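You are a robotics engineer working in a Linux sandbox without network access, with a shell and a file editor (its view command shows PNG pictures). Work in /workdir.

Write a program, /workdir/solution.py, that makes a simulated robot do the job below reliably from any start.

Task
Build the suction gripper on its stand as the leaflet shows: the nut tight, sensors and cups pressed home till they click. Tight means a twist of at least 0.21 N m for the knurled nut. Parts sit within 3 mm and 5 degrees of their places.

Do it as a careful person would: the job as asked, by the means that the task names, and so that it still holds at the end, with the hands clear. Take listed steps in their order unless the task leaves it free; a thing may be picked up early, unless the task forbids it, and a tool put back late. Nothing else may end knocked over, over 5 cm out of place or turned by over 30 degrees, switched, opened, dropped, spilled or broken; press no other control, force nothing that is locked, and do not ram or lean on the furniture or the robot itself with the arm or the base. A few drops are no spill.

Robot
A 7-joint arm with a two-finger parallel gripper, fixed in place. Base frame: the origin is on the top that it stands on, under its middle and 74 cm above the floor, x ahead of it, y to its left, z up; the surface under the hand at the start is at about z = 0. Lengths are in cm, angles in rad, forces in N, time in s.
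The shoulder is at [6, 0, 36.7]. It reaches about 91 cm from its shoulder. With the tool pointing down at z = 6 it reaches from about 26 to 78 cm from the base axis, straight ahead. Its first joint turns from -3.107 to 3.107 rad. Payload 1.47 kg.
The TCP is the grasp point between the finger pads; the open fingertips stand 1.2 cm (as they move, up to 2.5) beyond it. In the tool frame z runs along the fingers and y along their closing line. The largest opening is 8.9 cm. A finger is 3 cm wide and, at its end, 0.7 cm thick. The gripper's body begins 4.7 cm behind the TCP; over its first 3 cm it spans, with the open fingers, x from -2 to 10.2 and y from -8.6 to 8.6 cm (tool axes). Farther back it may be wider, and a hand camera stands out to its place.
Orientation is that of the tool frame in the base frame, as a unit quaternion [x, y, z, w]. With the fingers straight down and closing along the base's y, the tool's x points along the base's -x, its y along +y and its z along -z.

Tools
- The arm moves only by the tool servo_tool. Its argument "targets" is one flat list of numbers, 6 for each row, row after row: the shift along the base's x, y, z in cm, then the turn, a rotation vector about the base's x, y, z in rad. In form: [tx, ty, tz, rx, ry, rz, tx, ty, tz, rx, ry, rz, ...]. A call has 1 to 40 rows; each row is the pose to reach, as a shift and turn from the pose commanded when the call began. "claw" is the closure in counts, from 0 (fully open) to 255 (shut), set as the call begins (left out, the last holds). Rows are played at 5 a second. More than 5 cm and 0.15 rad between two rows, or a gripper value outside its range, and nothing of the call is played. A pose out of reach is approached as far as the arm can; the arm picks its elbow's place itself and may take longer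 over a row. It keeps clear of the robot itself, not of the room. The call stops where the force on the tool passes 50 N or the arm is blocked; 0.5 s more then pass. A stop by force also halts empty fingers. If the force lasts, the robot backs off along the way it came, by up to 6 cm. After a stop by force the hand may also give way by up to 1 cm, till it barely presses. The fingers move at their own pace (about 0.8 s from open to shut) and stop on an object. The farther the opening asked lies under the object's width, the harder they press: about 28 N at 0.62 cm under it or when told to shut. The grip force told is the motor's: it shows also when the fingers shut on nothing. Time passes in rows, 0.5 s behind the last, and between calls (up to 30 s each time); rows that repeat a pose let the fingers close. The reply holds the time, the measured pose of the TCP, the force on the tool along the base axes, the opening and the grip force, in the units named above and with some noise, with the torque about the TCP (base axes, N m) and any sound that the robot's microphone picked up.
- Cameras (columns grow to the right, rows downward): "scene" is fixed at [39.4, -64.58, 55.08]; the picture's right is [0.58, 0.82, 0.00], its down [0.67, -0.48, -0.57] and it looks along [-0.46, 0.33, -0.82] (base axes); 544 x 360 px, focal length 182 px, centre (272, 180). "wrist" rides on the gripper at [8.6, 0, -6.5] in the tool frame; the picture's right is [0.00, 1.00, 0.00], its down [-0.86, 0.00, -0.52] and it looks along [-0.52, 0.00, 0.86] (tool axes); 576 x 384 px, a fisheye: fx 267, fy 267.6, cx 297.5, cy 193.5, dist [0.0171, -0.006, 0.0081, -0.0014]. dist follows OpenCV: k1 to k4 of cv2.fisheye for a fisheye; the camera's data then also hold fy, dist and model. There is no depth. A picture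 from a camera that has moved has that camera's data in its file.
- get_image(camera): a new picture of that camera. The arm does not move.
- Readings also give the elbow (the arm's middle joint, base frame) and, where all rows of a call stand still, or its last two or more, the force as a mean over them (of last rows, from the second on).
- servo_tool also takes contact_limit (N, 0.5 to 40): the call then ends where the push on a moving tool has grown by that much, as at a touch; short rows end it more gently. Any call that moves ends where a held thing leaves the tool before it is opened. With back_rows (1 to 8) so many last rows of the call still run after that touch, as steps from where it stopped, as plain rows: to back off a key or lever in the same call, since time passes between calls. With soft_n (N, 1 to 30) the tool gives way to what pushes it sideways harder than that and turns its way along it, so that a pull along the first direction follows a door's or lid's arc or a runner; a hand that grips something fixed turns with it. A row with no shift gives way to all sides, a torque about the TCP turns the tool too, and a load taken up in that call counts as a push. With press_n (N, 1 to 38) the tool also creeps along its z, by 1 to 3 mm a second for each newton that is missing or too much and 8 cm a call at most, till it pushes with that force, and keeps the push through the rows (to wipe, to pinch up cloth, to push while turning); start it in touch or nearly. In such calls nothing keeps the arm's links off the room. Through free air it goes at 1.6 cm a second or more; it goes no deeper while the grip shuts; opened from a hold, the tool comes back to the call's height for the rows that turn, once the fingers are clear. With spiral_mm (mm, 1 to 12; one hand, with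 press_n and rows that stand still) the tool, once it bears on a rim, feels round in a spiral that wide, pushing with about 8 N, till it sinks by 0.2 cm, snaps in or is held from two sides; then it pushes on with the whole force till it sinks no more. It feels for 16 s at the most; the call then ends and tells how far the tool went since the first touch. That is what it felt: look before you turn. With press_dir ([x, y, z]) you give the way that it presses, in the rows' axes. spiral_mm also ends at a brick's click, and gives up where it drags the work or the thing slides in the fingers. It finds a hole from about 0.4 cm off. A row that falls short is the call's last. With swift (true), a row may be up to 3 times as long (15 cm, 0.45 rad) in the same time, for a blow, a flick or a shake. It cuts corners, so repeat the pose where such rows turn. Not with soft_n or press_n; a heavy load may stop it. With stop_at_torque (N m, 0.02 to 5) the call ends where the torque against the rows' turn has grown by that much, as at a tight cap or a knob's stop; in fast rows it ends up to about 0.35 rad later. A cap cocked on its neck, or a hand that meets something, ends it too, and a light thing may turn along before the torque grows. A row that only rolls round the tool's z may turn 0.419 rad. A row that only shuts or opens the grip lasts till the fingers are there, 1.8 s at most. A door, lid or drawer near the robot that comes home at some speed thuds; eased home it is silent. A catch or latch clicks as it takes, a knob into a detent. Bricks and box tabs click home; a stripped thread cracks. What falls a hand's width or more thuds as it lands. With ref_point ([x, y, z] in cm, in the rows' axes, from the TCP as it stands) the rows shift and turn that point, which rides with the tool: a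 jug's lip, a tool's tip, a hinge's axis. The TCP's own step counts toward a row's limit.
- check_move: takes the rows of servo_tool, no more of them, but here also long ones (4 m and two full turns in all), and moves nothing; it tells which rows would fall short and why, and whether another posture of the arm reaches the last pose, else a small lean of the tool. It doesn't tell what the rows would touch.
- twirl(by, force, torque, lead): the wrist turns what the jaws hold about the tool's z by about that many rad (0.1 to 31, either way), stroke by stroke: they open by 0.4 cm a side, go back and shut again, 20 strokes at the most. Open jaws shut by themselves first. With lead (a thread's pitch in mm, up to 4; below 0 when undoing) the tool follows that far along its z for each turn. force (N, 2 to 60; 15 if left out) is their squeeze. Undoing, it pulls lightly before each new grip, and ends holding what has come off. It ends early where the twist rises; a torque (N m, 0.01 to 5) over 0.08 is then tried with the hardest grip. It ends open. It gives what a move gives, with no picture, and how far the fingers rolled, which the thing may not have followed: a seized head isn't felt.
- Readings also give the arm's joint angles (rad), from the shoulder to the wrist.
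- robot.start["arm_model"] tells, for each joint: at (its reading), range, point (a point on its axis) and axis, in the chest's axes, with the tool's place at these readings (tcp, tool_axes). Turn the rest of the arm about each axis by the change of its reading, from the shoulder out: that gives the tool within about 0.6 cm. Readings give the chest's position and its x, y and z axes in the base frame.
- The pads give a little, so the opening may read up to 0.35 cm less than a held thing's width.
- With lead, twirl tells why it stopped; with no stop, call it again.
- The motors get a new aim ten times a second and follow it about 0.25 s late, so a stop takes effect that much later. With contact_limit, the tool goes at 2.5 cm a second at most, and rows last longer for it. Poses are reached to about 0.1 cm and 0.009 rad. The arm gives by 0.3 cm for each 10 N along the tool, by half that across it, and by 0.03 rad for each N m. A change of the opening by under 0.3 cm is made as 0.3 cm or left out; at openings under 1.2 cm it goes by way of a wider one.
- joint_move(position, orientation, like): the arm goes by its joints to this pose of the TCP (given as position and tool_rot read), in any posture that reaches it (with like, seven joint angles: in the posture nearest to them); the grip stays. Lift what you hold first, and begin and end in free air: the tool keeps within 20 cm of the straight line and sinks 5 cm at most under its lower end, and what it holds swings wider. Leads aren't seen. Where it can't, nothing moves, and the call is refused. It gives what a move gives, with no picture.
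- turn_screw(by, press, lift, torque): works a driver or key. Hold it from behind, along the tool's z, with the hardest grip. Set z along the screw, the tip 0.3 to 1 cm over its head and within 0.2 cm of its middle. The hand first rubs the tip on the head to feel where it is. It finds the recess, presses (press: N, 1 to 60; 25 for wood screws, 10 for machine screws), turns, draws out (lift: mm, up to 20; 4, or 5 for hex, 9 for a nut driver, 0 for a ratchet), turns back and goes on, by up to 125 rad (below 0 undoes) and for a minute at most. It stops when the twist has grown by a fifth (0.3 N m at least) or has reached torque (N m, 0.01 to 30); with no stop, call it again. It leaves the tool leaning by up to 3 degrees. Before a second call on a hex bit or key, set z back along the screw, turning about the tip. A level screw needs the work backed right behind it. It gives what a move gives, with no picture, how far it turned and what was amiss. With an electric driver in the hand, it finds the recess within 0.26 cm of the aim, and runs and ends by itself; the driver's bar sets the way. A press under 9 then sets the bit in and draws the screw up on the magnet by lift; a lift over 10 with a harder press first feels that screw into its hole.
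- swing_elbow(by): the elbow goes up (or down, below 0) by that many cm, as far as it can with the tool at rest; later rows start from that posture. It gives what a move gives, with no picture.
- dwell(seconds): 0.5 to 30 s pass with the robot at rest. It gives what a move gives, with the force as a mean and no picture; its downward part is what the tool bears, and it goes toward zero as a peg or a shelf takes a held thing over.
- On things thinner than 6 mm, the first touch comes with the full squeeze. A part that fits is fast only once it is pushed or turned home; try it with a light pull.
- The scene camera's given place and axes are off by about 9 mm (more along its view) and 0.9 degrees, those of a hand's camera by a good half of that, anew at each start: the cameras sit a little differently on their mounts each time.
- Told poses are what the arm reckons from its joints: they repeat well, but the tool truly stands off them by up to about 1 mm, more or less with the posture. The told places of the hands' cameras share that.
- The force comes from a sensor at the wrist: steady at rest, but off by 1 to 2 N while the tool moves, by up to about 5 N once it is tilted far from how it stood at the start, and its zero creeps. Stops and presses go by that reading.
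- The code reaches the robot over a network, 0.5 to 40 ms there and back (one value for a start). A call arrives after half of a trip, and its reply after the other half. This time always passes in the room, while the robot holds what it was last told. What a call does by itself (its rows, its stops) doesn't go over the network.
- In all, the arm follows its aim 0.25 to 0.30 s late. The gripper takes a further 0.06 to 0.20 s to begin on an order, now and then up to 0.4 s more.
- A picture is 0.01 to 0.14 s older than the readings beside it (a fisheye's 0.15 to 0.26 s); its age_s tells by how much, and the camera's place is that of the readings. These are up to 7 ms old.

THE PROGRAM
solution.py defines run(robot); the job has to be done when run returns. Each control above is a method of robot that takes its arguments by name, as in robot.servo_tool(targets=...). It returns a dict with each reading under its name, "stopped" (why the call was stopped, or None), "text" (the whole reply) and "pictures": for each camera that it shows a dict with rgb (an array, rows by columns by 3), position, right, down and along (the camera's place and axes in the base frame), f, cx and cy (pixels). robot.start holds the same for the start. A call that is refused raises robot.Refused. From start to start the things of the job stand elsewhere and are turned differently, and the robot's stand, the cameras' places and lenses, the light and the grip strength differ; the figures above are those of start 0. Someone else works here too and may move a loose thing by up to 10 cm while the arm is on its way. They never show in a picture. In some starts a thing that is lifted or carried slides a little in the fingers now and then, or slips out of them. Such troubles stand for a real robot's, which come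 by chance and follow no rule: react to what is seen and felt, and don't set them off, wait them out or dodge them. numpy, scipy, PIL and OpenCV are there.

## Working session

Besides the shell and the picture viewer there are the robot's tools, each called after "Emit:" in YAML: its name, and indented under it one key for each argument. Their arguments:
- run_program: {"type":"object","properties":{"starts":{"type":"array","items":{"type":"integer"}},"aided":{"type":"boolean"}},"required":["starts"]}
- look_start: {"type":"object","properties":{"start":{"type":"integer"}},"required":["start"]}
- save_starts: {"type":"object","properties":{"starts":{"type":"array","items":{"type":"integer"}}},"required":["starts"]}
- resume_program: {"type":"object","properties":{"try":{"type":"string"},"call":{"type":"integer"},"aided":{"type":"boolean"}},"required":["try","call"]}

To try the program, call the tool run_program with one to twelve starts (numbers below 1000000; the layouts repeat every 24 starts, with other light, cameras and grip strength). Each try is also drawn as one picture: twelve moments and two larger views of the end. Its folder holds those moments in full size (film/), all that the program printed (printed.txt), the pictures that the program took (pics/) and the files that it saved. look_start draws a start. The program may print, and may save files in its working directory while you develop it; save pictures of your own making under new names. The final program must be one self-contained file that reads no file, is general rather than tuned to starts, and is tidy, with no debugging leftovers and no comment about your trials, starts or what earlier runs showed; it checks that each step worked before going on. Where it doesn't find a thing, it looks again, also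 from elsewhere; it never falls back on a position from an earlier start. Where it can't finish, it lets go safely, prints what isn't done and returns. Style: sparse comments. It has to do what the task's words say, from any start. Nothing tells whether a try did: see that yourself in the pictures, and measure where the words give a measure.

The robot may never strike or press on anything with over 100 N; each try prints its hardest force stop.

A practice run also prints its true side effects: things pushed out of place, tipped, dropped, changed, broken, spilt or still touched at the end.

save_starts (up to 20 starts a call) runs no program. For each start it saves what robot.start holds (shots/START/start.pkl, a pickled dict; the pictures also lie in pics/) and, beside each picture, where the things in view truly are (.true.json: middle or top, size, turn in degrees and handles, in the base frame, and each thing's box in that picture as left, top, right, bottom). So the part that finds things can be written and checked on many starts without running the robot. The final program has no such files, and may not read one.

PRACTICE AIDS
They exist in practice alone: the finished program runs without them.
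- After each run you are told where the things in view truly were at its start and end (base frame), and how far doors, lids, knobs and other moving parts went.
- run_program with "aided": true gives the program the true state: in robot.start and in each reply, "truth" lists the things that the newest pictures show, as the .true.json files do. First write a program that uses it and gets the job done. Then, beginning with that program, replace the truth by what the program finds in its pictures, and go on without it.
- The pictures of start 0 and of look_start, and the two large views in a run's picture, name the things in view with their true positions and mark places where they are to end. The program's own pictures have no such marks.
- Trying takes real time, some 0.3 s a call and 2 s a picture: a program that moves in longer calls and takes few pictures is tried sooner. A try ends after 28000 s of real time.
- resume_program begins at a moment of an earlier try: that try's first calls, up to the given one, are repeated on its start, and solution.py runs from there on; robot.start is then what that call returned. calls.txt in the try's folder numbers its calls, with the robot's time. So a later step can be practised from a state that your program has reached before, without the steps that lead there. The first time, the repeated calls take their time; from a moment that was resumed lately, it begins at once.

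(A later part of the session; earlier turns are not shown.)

```bash
cd /workdir && cat src/50_arm.py src/60_plan.py
```

```text
# ---------------------------------------------------------------- the arm

SHOULDER = np.array([6, 0, 36.7])
CAMERA = np.array([8.6, 0, -6.5])
OPEN = 8.89
CRUISE = 7.0
HIGH_CRUISE = 16.0


class Mishap(Exception):
    """A step did not go as planned; where is the place to look at first."""

    def __init__(self, text, where=None):
        super().__init__(text)
        self.where = where


def pitched(at, turn, pitch=0.0):
    """The tool pointing down with its camera toward the heading turn, then swung toward that side by pitch."""
    return pose(at, turn * Z) @ pose(turn=-pitch * Y) @ pose(turn=np.pi * X)


def azimuth(point):
    return heading(point[:3] - SHOULDER)


def apart(A, B):
    return np.linalg.norm((A - B)[:3, 3]) + 10 * np.linalg.norm(turn_between(A, B))


class Chain:
    """The arm's kinematics, with the elbow kept up."""

    def __init__(self, start):
        model, axes = start['arm_model'], np.array(start['chest axes'])
        chest = from_axes(start['chest position'], axes[0], axes[2])
        self.at, self.range = np.array(model['at']), np.array(model['range'])
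        self.points, self.axes = apply(chest, model['point']), unit(np.array(model['axis']) @ chest[:3, :3].T)
        self.home = chest @ from_axes(model['tcp'], model['tool_axes'][0], model['tool_axes'][2])
        self.barred = []

    def forward(self, q):
        T, points, axes = np.eye(4), [], []
        for point, axis, turn in zip(self.points, self.axes, q - self.at):
            points.append(apply(T, point))
            axes.append(T[:3, :3] @ axis)
            step = pose(turn=turn * axis)
            step[:3, 3] = point - step[:3, :3] @ point
            T = T @ step
        return T @ self.home, np.array(points), np.array(axes)

    def links(self, q):
        """Points along the forearm and the wrist."""
        tool, points, _ = self.forward(q)
        return np.vstack([np.linspace(points[3], points[4], 5), apply(tool, -24 * Z)])

    def inverse(self, goal, seed=None):
        """Joint angles for a pose, or None where it is out of easy reach or like one that the hand could not get to."""
        wrist = apply(goal, -24.7 * Z)
        if not 14 < np.linalg.norm(wrist - SHOULDER) < 72 or any(apart(goal, T) < 3 for T in self.barred):
            return None
        if seed is None:
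            a = azimuth(wrist)
            found = [self.inverse(goal, [a, 0.3, 0, 1.9, 0, bend, wrap(a - heading(goal[:3, 0]))]) for bend in (0.9, -0.5)]
            return min((q for q in found if q is not None), key=lambda q: abs(q[4]), default=None)
        q, free = np.array(seed, float), [0, 1, 3, 4, 5, 6]
        for _ in range(25):
            tool, points, axes = self.forward(q)
            error = np.r_[goal[:3, 3] - tool[:3, 3], 30 * cv2.Rodrigues(goal[:3, :3] @ tool[:3, :3].T)[0].ravel()]
            if np.linalg.norm(error) < 0.1:
                q[6] = wrap(q[6])
                inside = (q > self.range[:, 0]).all() and (q < self.range[:, 1]).all()
                easy = abs(q[6]) < 2.6 and abs(q[4]) < 2.0 and np.linalg.norm(points[4] - SHOULDER) < 63.8
                return q if inside and easy else None
            J = np.vstack([np.cross(axes, tool[:3, 3] - points).T, 30 * axes.T])[:, free]
            step = np.linalg.solve(J.T @ J + 2 * np.eye(6), J.T @ error)
            q[free] += step * min(1, 0.5 / abs(step).max())
        return None


class Arm:
    """Moves the hand and keeps track of what it holds."""

    def __init__(self, robot, world):
        self.robot, self.world, self.chain = robot, world, Chain(robot.start)
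        self.mount, self.gains = np.eye(4), white_balance(robot.start['pictures']['wrist'])
        self.held = self.hold = None
        self.clicks, self.cruise = 0, CRUISE
        self.note(robot.start)

    def note(self, reply):
        self.tool = pose(reply['position'], Rotation.from_quat(reply['tool_rot']).as_rotvec())
        self.width, self.q = reply['width'], np.array(reply['joint angles'])
        self.force, self.stopped = np.array(reply['ft_force']), reply['stopped']
        self.clicks += any(line.startswith('heard') and ('snap' in line or 'click' in line)
                           for line in reply['text'].splitlines())
        debug_reply(self, reply)  # DEBUG
        if self.held:
            self.held.T = self.tool @ self.hold
            if self.width < 0.4 or 'left the tool' in (self.stopped or ''):
                part, self.held = self.held, None
                raise Mishap(f'the {part.kind} slipped out', part.centre)

    def look(self):
        return View(self.robot.get_image(camera='wrist')['pictures']['wrist'], self.tool, self.width, self.mount,
                    self.gains)

    def shift(self, by, turn=(0, 0, 0), step=3.0, rest=0, **options):
        count = int(np.ceil(max(np.linalg.norm(by) / step, np.linalg.norm(turn) / 0.12, 1)))
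        count = min(count, 40 - rest)
        rows = np.outer(np.minimum(np.arange(1, count + rest + 1) / count, 1), np.r_[by, turn])
        self.note(self.robot.servo_tool(targets=rows.ravel().tolist(), **options))

    def line(self, goal, **options):
        self.shift(goal[:3, 3] - self.tool[:3, 3], turn_between(self.tool, goal), **options)

    def off(self, goal):
        return apart(self.tool, goal)

    def set_width(self, width):
        self.shift(0 * Z, claw=int(np.clip(round((OPEN - width) / OPEN * 255), 0, 255)))

    def gap(self, tool, q=None, width=None):
        load = self.held and Body(self.held.kind, tool @ self.hold)
        links = () if q is None else self.chain.links(q)
        return self.world.clearance(tool, width or self.width, links, load, [self.held])

    def lowest(self, tool):
        points = hand_shape(round(self.width, 1)).skin
        if self.held:
            points = np.vstack([points, apply(self.hold, self.held.shape.skin)])
        return apply(tool, points)[:, 2].min()

    def raised(self, tool, q, level):
        """The pose lifted till its lowest point is at a level, and moved toward easy reach where need be."""
        rise = level - self.lowest(tool)
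        if rise < 0.2:
            return tool, q
        out = (tool[:3, 3] - SHOULDER) * (1, 1, 0)
        for slide in (0, 3, 6, 10):
            T = shifted(tool, rise * Z + unit(out) * slide * np.sign(45 - np.linalg.norm(out)))
            found = self.chain.inverse(T, q)
            if found is not None:
                return T, found
        return tool, q

    def route(self, goal, q):
        """The lowest clear way: up, across by the joints, and down."""
        routes = []
        for level in (0, 9, 12, 16, 20, 25, 30)[4 * (self.cruise > CRUISE):]:
            (a, qa), (b, qb) = self.raised(self.tool, self.q, level), self.raised(goal, q, level)
            count = int(abs(qb - qa) @ (30, 30, 20, 20, 10, 10, 5)) + 2
            gaps = [self.gap(shifted(T, f * (U - T)[:3, 3])) + 1 for T, U in ((self.tool, a), (goal, b))
                    for f in (0.25, 0.5, 0.75) if T is not U]
            for between in np.linspace(qa, qb, count)[1:-1]:
                T = self.chain.forward(between)[0]
                gaps.append(min(self.gap(T, between), self.lowest(T) - self.cruise + 2.5))
                if gaps[-1] < 0.3:
                    break
            routes.append((min(gaps, default=2.5), a, b, qb))
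            if routes[-1][0] > 1.5:
                break
        best = max(routes, key=lambda r: r[0])
        if best[0] < 0.3:
            raise Mishap('there is no clear way')
        return best[1:]

    def travel(self, goal):
        q = self.chain.inverse(goal)
        if q is None:
            raise Mishap('a place is out of reach')
        a, b, qb = self.route(goal, q)
        if self.off(a) > 0.3:
            self.line(a)
        self.swing(qb)
        if self.off(b) < 2 or self.change_posture(goal, q):
            self.line(goal, rest=2)
        say('   posture', (self.q - q).round(2), q.round(2)) if abs(self.q - q).max() > 0.3 else 0  # DEBUG
        if self.off(goal) > 0.6:
            self.chain.barred.append(goal)
            raise Mishap('the arm did not get there')

    def swing(self, q):
        """Leads the tool along the path that an even turning of the joints would give it."""
        def path(count):
            return [self.chain.forward(between)[0] for between in np.linspace(self.q, q, count + 1)]

        poses = path(20)
        pace = max(max(np.linalg.norm((A - B)[:3, 3]) / 3.8, np.linalg.norm(turn_between(A, B)) / 0.125)
                   for A, B in zip(poses, poses[1:]))
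        poses = path(int(20 * pace) + 1)[1:]
        for leg in (poses[k:k + 22] for k in range(0, len(poses), 22)):
            rows = [np.r_[(T - self.tool)[:3, 3], turn_between(self.tool, T)] for T in leg]
            self.note(self.robot.servo_tool(targets=np.ravel(rows).tolist()))
            if 'force' in (self.stopped or ''):
                raise Mishap('the hand has met something', self.tool[:3, 3])
            if self.off(leg[-1]) > 1.2:
                return
        elbow, wanted = (self.chain.forward(angles)[1][3] for angles in (self.q, q))
        if np.linalg.norm(elbow - wanted) > 5:
            was, t = self.tool, self.robot.t  # DEBUG
            self.note(self.robot.swing_elbow(by=10))
            say('   elbow', (elbow - wanted).round(1), (self.chain.forward(self.q)[1][3] - wanted).round(1), round(self.off(was), 2), round(self.robot.t - t, 1))  # DEBUG

    def change_posture(self, goal, q):
        """Lets the arm find its own way to a place high above the goal; tells whether it did."""
        say('   change posture', self.q.round(2), q.round(2), fmt(self.tool), fmt(goal))  # DEBUG
        self.line(self.raised(self.tool, self.q, 28)[0])
        goal, q = self.raised(goal, q, 28)
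        try:
            if min(self.lowest(self.tool), self.lowest(goal)) > 22:
                self.note(self.robot.joint_move(position=goal[:3, 3].tolist(), like=q.tolist(),
                                                orientation=Rotation.from_matrix(goal[:3, :3]).as_quat().tolist()))
        except self.robot.Refused:
            return False
        return self.off(goal) < 2

    def creep(self, goal, limit=4.0, step=0.5, tries=3):
        """Goes straight to a pose till it touches; tells how far short of it the hand ends."""
        for _ in range(tries):
            self.line(goal, step=step, contact_limit=limit)
            if not self.stopped or self.off(goal) < 0.35:
                break
        return np.linalg.norm(goal[:3, 3] - self.tool[:3, 3])

    def look_at(self, point, distance, turn=0.0, pitches=(0.35, 0.0, 0.7)):
        """A list of one picture of a point, from that far and turned about as asked; empty where it can't."""
        ray = np.array([-np.sin(0.35), 0, np.cos(0.35)])
        for back, aside, pitch in itertools.product((0, 5), (0, 0.7, -0.7, 1.4, -1.4, 2.2, -2.2), pitches):
            T = pitched(point, azimuth(point) + turn + aside, pitch) @ pose(-CAMERA - (distance + back) * ray)
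            q = self.chain.inverse(T)
            if q is not None and q[3] < 3 and self.gap(T, q) > 2 and self.lowest(T) > self.cruise:
                try:
                    self.travel(T)
                    return [self.look()]
                except Mishap:
                    say('   look_at', sys.exc_info()[1])  # DEBUG
                    continue
        return []


# ---------------------------------------------------------------- grasps

# Where each part may be held: the point, its width there, how far the fingertips reach past it, and the cost.
GRIPS = {'stem': [((0, 0, 4.4), 0.78, 1.1, 0), ((0, 0, 1.62), 1.56, 0.7, 0.6)],
         'sensor': [((0, 0, 3.0), 1.38, 0.9, 0), ((0, 0, 2.3), 1.38, 0.75, 0.3)],
         'cup': [((0, 0, 1.65), 2.58, 1.4, 0), ((0, 0, 1.2), 2.58, 1.0, 0.3)],
         'nut': [((0, 0, 1.0), 2.72, 0.7, 0), ((0, 0, 0.75), 2.72, 0.7, 0.3)]}
for frame_kind, top, under in (('carrier', 0.7, 0.3), ('guide', 0.6, 0.2)):
    GRIPS[frame_kind] = [((x, y, z), 2.36 if x else 3.58, top - 0.12, bool(x))
                         for x, y in [(0, 0)] + CORNERS for z in (top, under)]
# The lean and the drop from which each part still settles upright.
STEADY = {'stem': (0, 0.1), 'sensor': (0, 0.15), 'cup': (0.3, 0.4), 'nut': (0.3, 0.4)}

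SLIMMEST = {'stem': 0.78, 'sensor': 1.38, 'cup': 1.7, 'nut': 1.52}


@dataclass
class Grasp:
    tool: np.ndarray
    width: float
    point: np.ndarray
    cost: float
    neat: bool = True
    opening: float = 0.0
    way: list = None
    place: np.ndarray = None


def lean_in_hand(tool, part):
    """The angle by which the part's axis leans from the tool's back toward its camera."""
    return np.arctan2(part.axis @ tool[:3, 0], -part.axis @ tool[:3, 2])


def pinched(part, tool, width):
    """The width of all that would come between the pads."""
    P = apply(inv(tool) @ part.T, part.shape.skin)
    between = (abs(P[:, 0]) < 1.65) & (P[:, 2] < tip_depth(width) + 0.1)
    return width if part.kind in FRAMES else max(width, 2 * abs(P[between, 1]).max(initial=0))


def pinches(part):
    """The grips of a part, each with the lines along which the fingers may close, and whether it keeps its pose."""
    level = unit(np.cross(Z, part.axis if 0.1 < tilt(part) < 3.04 else part.centre - SHOULDER))
    turns = np.arange(24) * np.pi / 12
    across = Rotation.from_rotvec(np.outer(turns, part.axis)).apply(unit(level - (level @ part.axis) * part.axis))
    for point, *grip in GRIPS[part.kind]:
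        if part.kind in FRAMES:
            yield point, *grip, [y for y in np.outer((1, -1), part.T[:3, int(point[0] == 0)]) if abs(y[2]) < 0.7], True
        else:
            yield point, *grip, [y for y in across if abs(y[2]) < 0.3], True
    if part.kind not in FRAMES and np.sin(tilt(part)) > 0.3:
        lines, spare = Rotation.from_rotvec(np.outer(turns, Z)).apply(level), max(part.shape.centre[2] - 1.1, 0)
        for z in {0, spare, -spare}:
            yield part.shape.centre + z * Z, SLIMMEST[part.kind], 0.9, 1 + 0.3 * abs(z), lines, False


class Planner:
    def __init__(self, world, chain):
        self.world, self.chain = world, chain

    def grasps(self, part, straight=False):
        """All ways to hold a part, or those along its axis, that keep the fingertips off what it rests on."""
        floor = apply(part.T, part.shape.skin)[:, 2].min()
        for local, width, depth, cost, lines, neat in list(pinches(part))[:1 if straight else None]:
            point = apply(part.T, local)
            for y in lines:
                down = unit(y[2] * y - Z)
                turns = [] if straight else [t / 10 for t in range(-7, 13) if t or tilt(part) > 0.1]
                downs = [np.cos(t) * down + np.sin(t) * np.cross(y, down) for t in turns]
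                for z in downs + [-part.axis] * bool(tilt(part) < 0.7 and neat):
                    x = np.cross(y, z)
                    turned = abs(wrap(heading(x) - azimuth(point)))
                    effort = (cost + 2 * abs(y[2]) + angle(z, -Z) * (1 + 0.7 * abs(np.sin(turned))) + 0.15 * turned
                              + 2 * abs(np.sin(2 * angle(y, part.axis))) * (not neat))
                    lower = (0, 0.3, 0.6, 0.9, 1.2) + (-0.6, -0.9, -1.2) * (part.kind in FRAMES)
                    for aside in lower if abs(x[2]) > 0.15 else (0, 0.45, -0.45, 0.9, -0.9):
                        room = point[2] - floor - 0.12 - (1.52 - aside) * abs(x[2]) - abs(y[2]) * (width / 2 + 1.4)
                        past = min(depth, room / -z[2])
                        if past > (0.4 if straight else 0.27):
                            at = point + np.copysign(1, x[2]) * aside * x + (past - tip_depth(width)) * z
                            hold = min(past / min(depth, 0.8), (1.52 - abs(aside)) / 0.8, 1)
                            yield Grasp(from_axes(at, x, z), width, point, effort + 2 * (1 - hold) + 0.4 * abs(aside), neat)

    def ways(self, tool, rise):
        """Ways from a pose up to free air: straight, or first out from under something."""
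        yield 0, [tool, shifted(tool, rise * Z)]
        if tool[2, 2] > -0.95:
            yield 0.3, [tool] + [shifted(tool, d) for d in (0.4 * Z, -6 * tool[:3, 2], rise * Z - 6 * tool[:3, 2])]
        out = azimuth(tool[:, 3]) + np.pi * (np.linalg.norm((tool[:3, 3] - SHOULDER)[:2]) > 45)
        for length, lift, turn in itertools.product((4, 9), (2.8, 0.8), (0, 0.8, -0.8, 1.6, -1.6, 3.1)):
            side = length * np.array([np.cos(out + turn), np.sin(out + turn), 0])
            yield 0.5, [tool] + [shifted(tool, d) for d in (lift * Z, lift * Z + side, rise * Z + side)]

    def free_way(self, part, tool, opening, width, threaded):
        """A way along which the open hand and the hand with the part both pass, with its cost; or None."""
        world, hold, skin = self.world, inv(tool) @ part.T, apply(part.T, part.shape.skin)

        def open_gap(T):
            grazes = Body('hand', T, hand_shape(round(opening, 1))).gap(skin, 0.15) < 0.15
            return 0 if grazes else world.clearance(T, opening, skip=[part])

        @lru_cache(None)
        def passing(*at):
            T = shifted(tool, np.array(at) - tool[:3, 3])
            gap = open_gap(T)
            return gap and min(gap, world.clearance(T, width, (), Body(part.kind, T @ hold), [part, *threaded]) + 0.2)

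        gap = open_gap(tool)
        q = self.chain.inverse(tool) if gap >= 0.25 else None
        if q is None or world.clearance(tool, width, self.chain.links(q), skip=[part]) < 0.2:
            return None
        for cost, way in self.ways(tool, max(CRUISE + 0.3 - min(skin[:, 2].min(), tool[2, 3] - 2.5), 5)):
            least = gap
            for a, b in zip(way, way[1:]):
                for at in np.linspace(a[:3, 3], b[:3, 3], int(np.linalg.norm((b - a)[:3, 3])) + 2)[1:]:
                    least = min(least, passing(*at)) if least >= 0.25 else 0
            if least >= 0.25 and all(self.chain.inverse(T, q) is not None for T in way[1:]):
                return cost + 2 * max(0.85 - least, 0) + 0.5 * max(abs(q[6]) - 1.8, 0) + 0.4 * abs(q[4]), way
            if threaded:
                break
        return None

    def cheapest(self, part, options):
        """The best of some costed grasps, each with the pitch at which to set the part down (None to keep it)."""
        best, places, feasible, skin = None, {}, 0, apply(part.T, part.shape.skin)
        threaded = [b for b in self.world.things if b is not part and b.kind != 'holder'
                    and min(b.gap(skin), part.gap(apply(b.T, b.shape.skin))) < -0.25]
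        for cost, grasp, pitch in sorted(options, key=lambda option: option[0]):
            if best and (cost > best.cost - 0.05 or feasible > 40):
                break
            width = pinched(part, grasp.tool, grasp.width)
            cost += 1.5 * (width > grasp.width + 0.1)
            for more, slack in ((0, 1.5), (0.5, 0.8)):
                found = width + slack < OPEN and self.free_way(part, grasp.tool, width + slack, grasp.width, threaded)
                if found and (not best or cost + more + found[0] < best.cost):
                    place = None if pitch is None else self.place(part, grasp, pitch, places)
                    if pitch is None or place is not None:
                        best = replace(grasp, cost=cost + more + found[0], opening=width + slack, way=found[1], place=place)
                if found:
                    feasible += 1
                    break
        return best

    def set_down(self, part, hold, width, at, turn, pitch):
        """The tool's pose that brings a held part's middle over a point of the table, and the part's drop from it."""
        tool = pitched(0 * Z, turn, pitch)
        low = apply(tool @ hold, part.shape.skin)[:, 2].min()
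        skin = hand_shape(round(width, 1)).skin
        drop = max(0, low - (apply(tool, skin)[:, 2] - np.where(skin[:, 2] > -3, 0.12, 0.8)).min())
        return shifted(tool, at - (*apply(tool @ hold, part.shape.centre)[:2], low - drop)), drop

    def place(self, part, grasp, pitch, cache):
        """Where in the open to set a part down, so that the hand gets away and can go on with it later."""
        hold, tool = inv(grasp.tool) @ part.T, pitched(0 * Z, 0, pitch)
        hand, skin = Body('hand', tool, hand_shape(round(grasp.width + 1.4, 1))), apply(tool @ hold, part.shape.skin)
        if min(hand.gap(skin - z * Z) for z in range(8)) < 0.1:
            return None
        if 'spots' not in cache:
            cache['spots'] = self.world.free_spots(part)
        for at, turn in itertools.product(cache['spots'], (0, 0.6, -0.6, 1.57, -1.57)):
            tool = self.set_down(part, hold, grasp.width, at, azimuth(at) + turn, pitch)[0]
            q, laid = self.chain.inverse(tool), Body(part.kind, tool @ hold)
            if (q is None or self.chain.inverse(shifted(tool, 7.5 * Z), q) is None
                    or self.world.clearance(tool, grasp.width + 1.5, self.chain.links(q), laid, [part]) < 0.45):
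                continue
            key = (*at, round(heading(laid.axis) / 0.3))
            if 1 < tilt(laid) < 2.1 and key not in cache:
                was, part.T = part.T, settled(laid)
                cache[key], part.T = self.aside(part, True), was
            if cache.get(key, True):
                return tool
        return None

    def direct(self, part):
        """A grasp along the part's axis, from which it can be mounted."""
        return self.cheapest(part, [(g.cost, g, None) for g in self.grasps(part, True)])

    def aside(self, part, upright_only=False):
        """A grasp and a place that bring the part into the open, and as near to upright as one move can."""
        grasps, now = list(self.grasps(part)), tilt(part)
        steady, fall = STEADY.get(part.kind, (0, 0.25))
        on_side = ((np.pi / 2,), 0.1) if part.kind in FRAMES else ((1.6, 1.8), 0.9)
        aims = [({0, steady}, fall)] + [on_side] * bool(now > 2.2) + [((now,), 0.4)] * bool(now > 0.3)
        for leans, most in aims[:1 if upright_only else None]:
            options = []
            for g, lean in itertools.product(grasps, {s * lean for lean in leans for s in (1, -1)}):
                pitch = wrap(lean_in_hand(g.tool, part) + lean) if g.neat else np.arcsin(g.tool[2, 0])
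                if -0.95 < pitch < 1.25 and (g.neat or lean == now):
                    drop = self.set_down(part, inv(g.tool) @ part.T, g.width, 0 * Z, 0, pitch)[1]
                    if drop < most:
                        options.append((g.cost + max(0.7 * pitch, -pitch) + 3 * drop + 4 * abs(lean), g, pitch))
            best = self.cheapest(part, options)
            if best:
                return best
        return None

    def over(self, part, hold, seat):
        """The tool's pose with the held part in its seat."""
        if part.kind in FRAMES:
            turns = (0, np.pi)
        else:
            seat = pose(seat[:3, 3])
            now = heading((seat @ inv(hold))[:3, 0])
            turns = heading(self.world.stand.T[:3, 0]) - now + np.array([0, 0.5, -0.5, 1.1, -1.1, 1.57, -1.57, 2.2, -2.2, 3.14])
        options = []
        for turn in turns:
            tool = seat @ pose(turn=turn * Z) @ inv(hold)
            q = self.chain.inverse(tool)
            if q is not None:
                gap = self.world.clearance(shifted(tool, 0.5 * Z), GRIPS[part.kind][0][1] + 1.2, self.chain.links(q))
                options.append((0.1 * len(options) + max(abs(q[6]) - 1.5, 0) + 3 * max(0.5 - gap, 0), tool))
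        if not options:
            raise Mishap(f'the seat of the {part.kind} is out of reach')
        return min(options, key=lambda option: option[0])[1]
```

```bash
cd /workdir && cat src/70_job.py
```

```text
# ---------------------------------------------------------------- the job

# The steps of the leaflet: the part, what it goes on, and its seat there.
STEPS = ([('carrier', 'stand', (0, 0, BLOCK_TOP))] + [('stem', 'carrier', (x, y, 0.07)) for x, y in CORNERS]
         + [('guide', 'carrier', (0, 0, 2.4)), ('nut', 'guide', (0, 0, 0.8))]
         + [('sensor', 'guide', (x, y, -0.17)) for x, y in GROMMETS]
         + [('cup', 'guide', (x, y, 3.2)) for x, y in CORNERS])
# How far above its seat a part can first touch, and how far above it it may rest once it is in its hole.
ENTRY = {'carrier': (4.55, 0.3), 'stem': (0.93, 0.35), 'guide': (4.0, 0.3), 'nut': (1.35, 1.0), 'sensor': (1.2, 0.6),
         'cup': (0.78, 0.4)}
# Where to look, in the stand's axes, from how far, and how the camera is turned.
SURVEY = [(0, 0, 24, 1.5), (-14, 9, 32, 1.0), (-36, 2, 32, 0), (-18, -10, 32, -0.7), (0, -2, 24, -1.5),
          (13, -16, 32, -0.7), (33, -14, 32, 0), (33, 9, 32, 0), (13, 8, 30, 0.7)]
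NUT_TORQUE = 0.3
THREAD_MM = 1.25
MOST_PUSH = 30


class Builder:
    def __init__(self, robot):
        self.robot, self.world = robot, World()
        self.arm = Arm(robot, self.world)
        self.planner = Planner(self.world, self.arm.chain)
        self.searches, self.imprint, self.released = 0, None, None

    @property
    def to_do(self):
        return [step for step in STEPS if step not in self.world.mounted]

    def seat(self, step):
        """The body that a step's part goes on, and the part's pose there; None while that body is not mounted."""
        base = next((b for b in (self.world.stand, *self.world.mounted.values()) if b.kind == step[1]), None)
        return base and (base, base.T @ pose(step[2]))

    def build(self):
        self.persist(self.find_place)
        self.persist(self.clear_stand)
        for _ in range(2 * len(STEPS)):
            if self.to_do:
                self.persist(lambda: self.mount(self.to_do[0]))

    def persist(self, action):
        """Repeats an action till it tells that it is through, and sorts things out after each mishap."""
        trouble, mishaps = None, 0
        for _ in range(24):
            try:
                if trouble:
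                    self.recover(trouble.where)
                    trouble = None
                if action():
                    return
            except Mishap as mishap:
                trouble, mishaps = mishap, mishaps + 1
                if mishaps > 9:
                    break
                print(f'{mishap}; trying again')
        raise trouble or Mishap('no part could be brought into reach')

    # ------------------------------------------------------------ looking

    def find_place(self):
        arm, world = self.arm, self.world
        views = [arm.look()]
        below = SHOULDER * (1, 1, 0) + 38 * unit((arm.tool[:3, 3] - SHOULDER) * (1, 1, 0))
        for turn in (0, 1.5, -1.5, 0):
            stand = find_stand(views)
            if stand and merit(stand) > 0.35:
                world.stand = stand
                views += arm.look_at(stand.T[:3, 3], 44)
                stand = find_stand(views)
                if stand and merit(stand) > 0.25 and find_leaflet(stand.T, views).score > 0.4:
                    break
            views += arm.look_at(below, 46, turn)
        else:
            world.stand = None
            raise Mishap('the stand was not found')
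        world.stand, world.holder, world.loose = stand, None, []
        world.find_bounds(views)
        views += self.survey()
        arm.mount = calibrate([stand], views, world.things, arm.mount)
        world.find_bounds(views)
        world.find_frames(views)
        arm.mount = calibrate([b for b in world.things if b.kind in ('stand', *FRAMES)], views, world.things, arm.mount)
        world.find_small(views)
        debug_world(self, views)  # DEBUG
        if any(map(world.lacking, COUNTS)):
            self.search()
        return True

    def survey(self, turned=0.0):
        return [view for x, y, distance, turn in SURVEY
                for view in self.arm.look_at(apply(self.world.stand.T, (x, y, 0)), distance, wrap(turn + turned))]

    def look_round(self, point, distance, count=3):
        turns = np.linspace(-1.3, 1.3, count) + 0.3 * np.sin(self.searches)
        return [view for turn in turns for view in self.arm.look_at(point, distance, turn, (0, 0.7, 0.35))]

    def search(self, where=None):
        """Looks near a place, then all over the table and round the stand, till no part is lacking."""
        world, views = self.world, []
        self.searches += 1
        for stage in ('near', 'table', 'stand')[where is None:]:
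            self.mind_frames()
            if stage == 'near':
                views += self.look_round(where * (1, 1, 0), 28)
            elif stage == 'table':
                views += self.survey((0.6, -0.6, 1.2)[self.searches % 3])
                world.find_bounds(views)
            else:
                for k, at in enumerate(ring(8, 2, 5)):
                    views += self.arm.look_at(apply(world.stand.T, at), 22, wrap(1.26 * k + self.searches) / 2, (0.7, 0.35))
            world.update(views, [(step[0], self.seat(step)[1]) for step in self.to_do if self.seat(step)])
            if not any(map(world.lacking, COUNTS)):
                break
        self.mind_frames()
        debug_world(self, views)  # DEBUG

    def mind_frames(self):
        """Keeps the hand high while a frame may stand up somewhere unseen."""
        self.arm.cruise = HIGH_CRUISE if any(map(self.world.lacking, FRAMES)) else CRUISE

    def refind(self, part):
        """Fixes a part's place from close by, and checks that its neighbours have stayed."""
        world, views = self.world, [self.arm.look()]
        for other in world.loose + [world.holder] * bool(world.holder):
            if other is not part and np.linalg.norm(other.centre - part.centre) < 18 and world.has_left(other, views):
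                raise Mishap(f'a {other.kind} has moved', other.centre)
        if not world.confirms(part, views):
            say(f'   doubt@{self.robot.n} {part.score:.2f} {part.seen}')  # DEBUG
            views += self.look_round(part.centre, 22, 2)
            if not world.confirms(part, views, True):
                world.loose.remove(part)
                world.ghosts.append(part)
                raise Mishap(f'the {part.kind} is not where it was', part.centre)

    def learn_hold(self):
        """Notes how a small part looks in the fingers while it still rests where it was."""
        arm, part, view = self.arm, self.arm.held, self.arm.look()
        level = from_axes(0 * Z, np.cross(arm.tool[:3, 1], Z), Z)[:3, :3]
        was = part.T  # DEBUG
        fit(part, [view], self.world.things, (0.1, 0.1, 0.02, 0.002, 0.005, 0), (4, 3, 2, 2), level)
        say(f'   learn@{self.robot.n} {(inv(arm.tool) @ part.T - inv(arm.tool) @ was)[:3, 3].round(2)} {part.score:.2f} {part.seen}', truly(self.robot.truth, part))  # DEBUG
        arm.hold = inv(arm.tool) @ part.T
        if part.seen * part.score > 6:
            self.imprint = Match(view, part, self.world.things)
            self.imprint.search(3)

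    def check_hold(self, view):
        """Finds how the part sits in the fingers, where it may have slid down or been pushed up."""
        arm, part = self.arm, self.arm.held
        spread = (0.2, 0.05, 0.2, 0.005, 0.06, 0.02) if part.kind in FRAMES else (0.06, 0.03, 0.08, 0.002, 0.015, 0)
        firm, *slid = (fit(Body(part.kind, shifted(part.T, -drop * Z)), [view], self.world.things, spread, (4, 3, 2, 2),
                           arm.tool[:3, :3], apply(arm.tool, 1.8 * Z), self.imprint)
                       for drop in (0, 0.25, 0.5, 0.75, 1, -0.25, -0.5))
        slid = max(slid, key=merit)
        best = slid if merit(slid) > max(merit(firm) + 0.15, 0.45) else firm
        debug_hold(self, firm, slid, best)  # DEBUG
        part.T, arm.hold = best.T, inv(arm.tool) @ best.T

    # ------------------------------------------------------------ handling

    def take(self, part, plan):
        """Grips and lifts a part by the grasp that plan gives; returns that grasp, or None where there is none."""
        arm = self.arm
        for _ in range(3):
            grasp = plan(part)
            if grasp is None:
                return None
            say(f' take {part.kind} {fmt(part.T)} by {fmt(grasp.tool)} open {grasp.opening:.1f} cost {grasp.cost:.2f} legs {len(grasp.way)}', grasp.place is not None and fmt(grasp.place))  # DEBUG
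            arm.set_width(grasp.opening)
            arm.travel(grasp.way[-1])
            before = part.T
            self.refind(part)
            change = part.T @ inv(before)
            debug_part(self, part, 'seen')  # DEBUG
            if np.linalg.norm(apply(change, grasp.point) - grasp.point) < 0.4 and np.trace(change[:3, :3]) > 2.98:
                break
        else:
            raise Mishap(f'the {part.kind} does not lie still', part.centre)
        way = [change @ T for T in grasp.way]
        if arm.off(grasp.way[-1]) > 1:
            arm.travel(way[-1])
        for k in range(len(way) - 2, -1, -1):
            if arm.creep(way[k], 5, tries=2) > 0.3:
                self.back_out(way[k + 1:])
                raise Mishap(f'the way to the {part.kind} is blocked', part.centre)
        arm.line(way[0], rest=1)
        arm.set_width(0)
        if not 0.6 * grasp.width < arm.width < pinched(part, arm.tool, grasp.width) + 0.3:
            say('   width', arm.width)  # DEBUG
            arm.set_width(grasp.opening)
            self.back_out(way[1:])
            raise Mishap(f'the grip on the {part.kind} failed', part.centre)
        point = apply(inv(arm.tool) @ change, grasp.point)
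        arm.held, arm.hold = part, pose(-point[1] * Y) @ inv(arm.tool) @ part.T
        part.T = arm.tool @ arm.hold
        self.world.loose.remove(part)
        say('   width', arm.width, 'point', point.round(2))  # DEBUG
        self.imprint = None
        if part.kind not in FRAMES:
            self.learn_hold()
        self.back_out(way[1:])
        return grasp

    def back_out(self, way):
        for T in way:
            self.arm.line(T, step=1.5)

    def let_go(self):
        arm = self.arm
        part, arm.held = arm.held, None
        arm.set_width(min(max(arm.width, pinched(part, arm.tool, arm.width)) + 1.4, OPEN))

    def rise(self, least=0.0):
        arm = self.arm
        arm.shift(max(least, arm.cruise + 0.3 - arm.lowest(arm.tool)) * Z, step=1.5, rest=2)

    def put_down(self, place):
        """Sets the held part on the table, with the tool about at place."""
        arm, world, part = self.arm, self.world, self.arm.held
        arm.travel(shifted(place, (CRUISE + 0.3) * Z))
        view, planned = arm.look(), lean_in_hand(arm.tool, part)
        at = apply(place @ arm.hold, part.shape.centre) * (1, 1, 0)
        self.check_hold(view)
        if not world.is_bare(at, view, part):
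            raise Mishap('the place on the table is taken')
        pitch = np.arcsin(place[2, 0]) + np.clip(wrap(lean_in_hand(arm.tool, part) - planned), -0.15, 0.15)
        place = self.planner.set_down(part, arm.hold, arm.width, at, heading(place[:3, 0]), pitch)[0]
        arm.line(shifted(place, 1.2 * Z))
        arm.creep(shifted(place, -0.4 * Z), 3, 0.2, 2)
        say(f'   put down short {arm.tool[2, 3] - place[2, 3]:.2f}')  # DEBUG
        self.let_go()
        part.T = settled(part)
        self.rise(apply(part.T, part.shape.skin)[:, 2].max() + 2 - arm.lowest(arm.tool))
        world.loose.append(part)
        self.refind(part)
        debug_part(self, part, 'put')  # DEBUG

    def move_aside(self, part):
        grasp = self.take(part, self.planner.aside)
        if grasp:
            self.put_down(grasp.place)
        return bool(grasp)

    def put_back(self):
        """Sets whatever the hand holds down in the open."""
        arm, part = self.arm, self.arm.held
        lean = lean_in_hand(arm.tool, part)
        for pitch in (lean, lean - np.pi / 2, lean + np.pi / 2, 0):
            place = self.planner.place(part, Grasp(arm.tool, arm.width, None, 0), wrap(pitch), {})
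            if place is not None and -0.95 < wrap(pitch) < 1.25:
                return self.put_down(place)
        raise Mishap(f'there is no room for the {part.kind}')

    def recover(self, where):
        self.rise(2)
        if self.arm.held:
            self.put_back()
        elif self.world.table is not None:
            self.arm.set_width(OPEN)
            self.search(where)

    def clear_stand(self):
        """Moves one of the parts away that the growing gripper would shut in; tells whether none is left."""
        world, frames, built = self.world, {'stand': self.world.stand.T}, []
        for kind, base, seat in STEPS:
            built.append(Body(kind, frames[base] @ pose(seat)))
            frames[kind] = built[-1].T
        for part in sorted((b for b in world.loose if b.kind != 'carrier'), key=lambda b: -b.centre[2]):
            gap = min(b.gap(apply(part.T, part.shape.skin), 11) for b in built)
            world.planned = built
            shut_in = gap < 1 or (gap < 11 and not self.planner.direct(part))
            world.planned = []
            if shut_in and self.move_aside(part):
                return False
        return True

    # ------------------------------------------------------------ mounting

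    def mount(self, step):
        """Mounts a step's part, or else brings one nearer to a grasp; tells whether it is mounted."""
        world, kind = self.world, step[0]
        base, seat = self.seat(step)
        parts = sorted((b for b in world.loose if b.kind == kind), key=lambda b: np.linalg.norm((b.T - seat)[:3, 3]))
        if not parts:
            raise Mishap(f'no {kind} was found')
        done = self.released == step or kind in ('stem', 'guide')
        if done and np.linalg.norm((parts[0].T - seat)[:3, 3]) < 0.3 and tilt(parts[0]) < 0.1:
            world.loose.remove(parts[0])
            world.mounted[step] = parts[0]
            return True
        for part in parts:
            if self.take(part, self.planner.direct):
                self.insert(part, base, pose(step[2]))
                self.released = step
                self.confirm(part)
                world.mounted[step] = part
                return True
        neighbours = [b for b in world.loose
                      if b.kind != kind and any(np.linalg.norm(b.centre - p.centre) < 12 for p in parts)]
        if not any(self.move_aside(b) for b in parts + neighbours):
            world.ghosts += parts
            world.loose = [b for b in world.loose if b not in parts]
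            raise Mishap(f'no {kind} can be gripped', parts[0].centre)
        return False

    def insert(self, part, base, seat):
        arm, world = self.arm, self.world
        entry, inside = ENTRY[part.kind]
        for _ in range(3):
            arm.travel(shifted(self.planner.over(part, arm.hold, base.T @ seat), (entry + 1.6) * Z))
            view = arm.look()
            self.check_hold(view)
            was = base.T  # DEBUG
            fit(base, [view], world.things + [part], (0.15, 0.15, 0.04, 0, 0, 0.012), (4, 3, 2, 2))
            say(f'   base moved {(base.T - was)[:3, 3].round(2)} {np.degrees(turn_between(was, base.T)[2]):.2f} score {base.score:.2f} {base.seen}')  # DEBUG
            goal = self.planner.over(part, arm.hold, base.T @ seat)
            arm.line(shifted(goal, (entry + 0.7) * Z), rest=2)
            arm.line(shifted(goal, (entry + 0.6) * Z), rest=1)
            clicks = arm.clicks
            went_in = self.sink(goal, inside)
            if went_in and (part.kind not in ('sensor', 'cup') or self.press(clicks)):
                break
            arm.shift((goal[2, 3] + entry + 1.6 - arm.tool[2, 3]) * Z, step=0.5)
            if went_in:
                raise Mishap(f'the {part.kind} does not click')
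        else:
            raise Mishap(f'the {part.kind} does not go in')
        self.let_go()
        if part.kind == 'nut':
            self.tighten(part, apply(base.T, seat[:3, 3])[2])
        self.rise(5)
        part.T = pose(apply(base.T, seat[:3, 3]), heading(base.T[:3, 0]) * Z)

    def sink(self, goal, inside):
        """Lowers the part into its hole, feeling for it where it lands on the rim."""
        arm = self.arm
        for k in range(4):
            arm.creep(shifted(arm.tool, (goal[2, 3] - 0.3 - arm.tool[2, 3]) * Z), 4, 0.25)
            short = arm.tool[2, 3] - goal[2, 3]
            say(f'   sink short {short:.2f} off {(arm.tool - goal)[:2, 3].round(2)}')  # DEBUG
            if short < inside or k == 3:
                break
            arm.shift(0 * Z, rest=2, press_n=8, spiral_mm=3.5, press_dir=[0, 0, -1])
            if arm.tool[2, 3] - goal[2, 3] > short - 0.25:
                break
        return arm.tool[2, 3] - goal[2, 3] < inside

    def press(self, clicks):
        """Pushes harder step by step till the part clicks."""
        arm = self.arm
        zero = min(arm.force[2], 2)
        for _ in range(16):
            if arm.clicks > clicks or arm.force[2] - zero > MOST_PUSH:
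                break
            arm.shift(-(0.25 if arm.force[2] - zero < 15 else 0.15) * Z, rest=1)
        say('   press', arm.clicks > clicks, arm.force, arm.tool[2, 3])  # DEBUG
        arm.shift(max(arm.force[2] - zero - 3, 0) * 0.04 * Z, rest=1)
        return arm.clicks > clicks

    def tighten(self, nut, seat_level):
        """Turns the nut down till the twist has stopped the wrist twice."""
        arm, stops = self.arm, 0
        tips = 0.35 + tip_depth(2.7)
        arm.line(pitched(nut.T[:3, 3] + tips * Z, heading(arm.tool[:3, 0])), step=0.5, rest=1)
        for _ in range(8):
            if arm.tool[2, 3] < seat_level + tips - 0.15:
                arm.shift((seat_level + tips + 0.3 - arm.tool[2, 3]) * Z, rest=1)
            arm.note(self.robot.twirl(by=2 if stops else 20, lead=THREAD_MM, torque=NUT_TORQUE))
            stops = stops + 1 if 'torque' in (arm.stopped or '') else 0
            if stops == 2:
                say(f'   tight at {arm.tool[2, 3] - seat_level - tips:.2f}')  # DEBUG
                return
        raise Mishap('the nut does not get tight', nut.centre)

    def confirm(self, part):
        """Checks by eye, from up to three sides, that a part sits in its seat."""
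        arm, seat, views = self.arm, part.T, []
        for turn in (None, 1.2, -1.2):
            views += [arm.look()] if turn is None else arm.look_at(part.centre, 19, turn, (0, 0.35))
            part.T = seat
            fit(part, views, self.world.things, (0.15, 0.15, 0.03, 0, 0, 0.01 * (part.kind in FRAMES)), (4, 3, 2, 2))
            say(f'   confirm {part.kind} {(part.T - seat)[:3, 3].round(2)} score {part.score:.2f} {part.seen}')  # DEBUG
            debug_part(self, part, 'mounted')  # DEBUG
            if merit(part) > PLAIN[part.kind] and np.linalg.norm((part.T - seat)[:3, 3]) < 0.28:
                return
        raise Mishap(f'the {part.kind} is not in its seat', part.centre)

    def finish(self):
        """Leaves the hand empty and clear of everything."""
        arm = self.arm
        try:
            if arm.held:
                self.rise(2)
                self.put_back()
        except Mishap as mishap:
            print(mishap)
        if arm.held:
            depth, arm.held = arm.lowest(arm.tool), None
            arm.creep(shifted(arm.tool, -depth * Z))
            arm.set_width(arm.width + 1.5)
        arm.shift(max(24 - arm.lowest(arm.tool), 0) * Z)


def run(robot):
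    robot = Spy(robot)  # DEBUG
    builder = Builder(robot)
    try:
        builder.build()
    except Mishap as mishap:
        print(f'Giving up: {mishap}.')
    builder.finish()
    left = ', '.join(kind for kind, _, _ in builder.to_do)
    print(f'Not mounted: {left}.' if left else 'The gripper is built.')
    debug_end(builder)  # DEBUG
```

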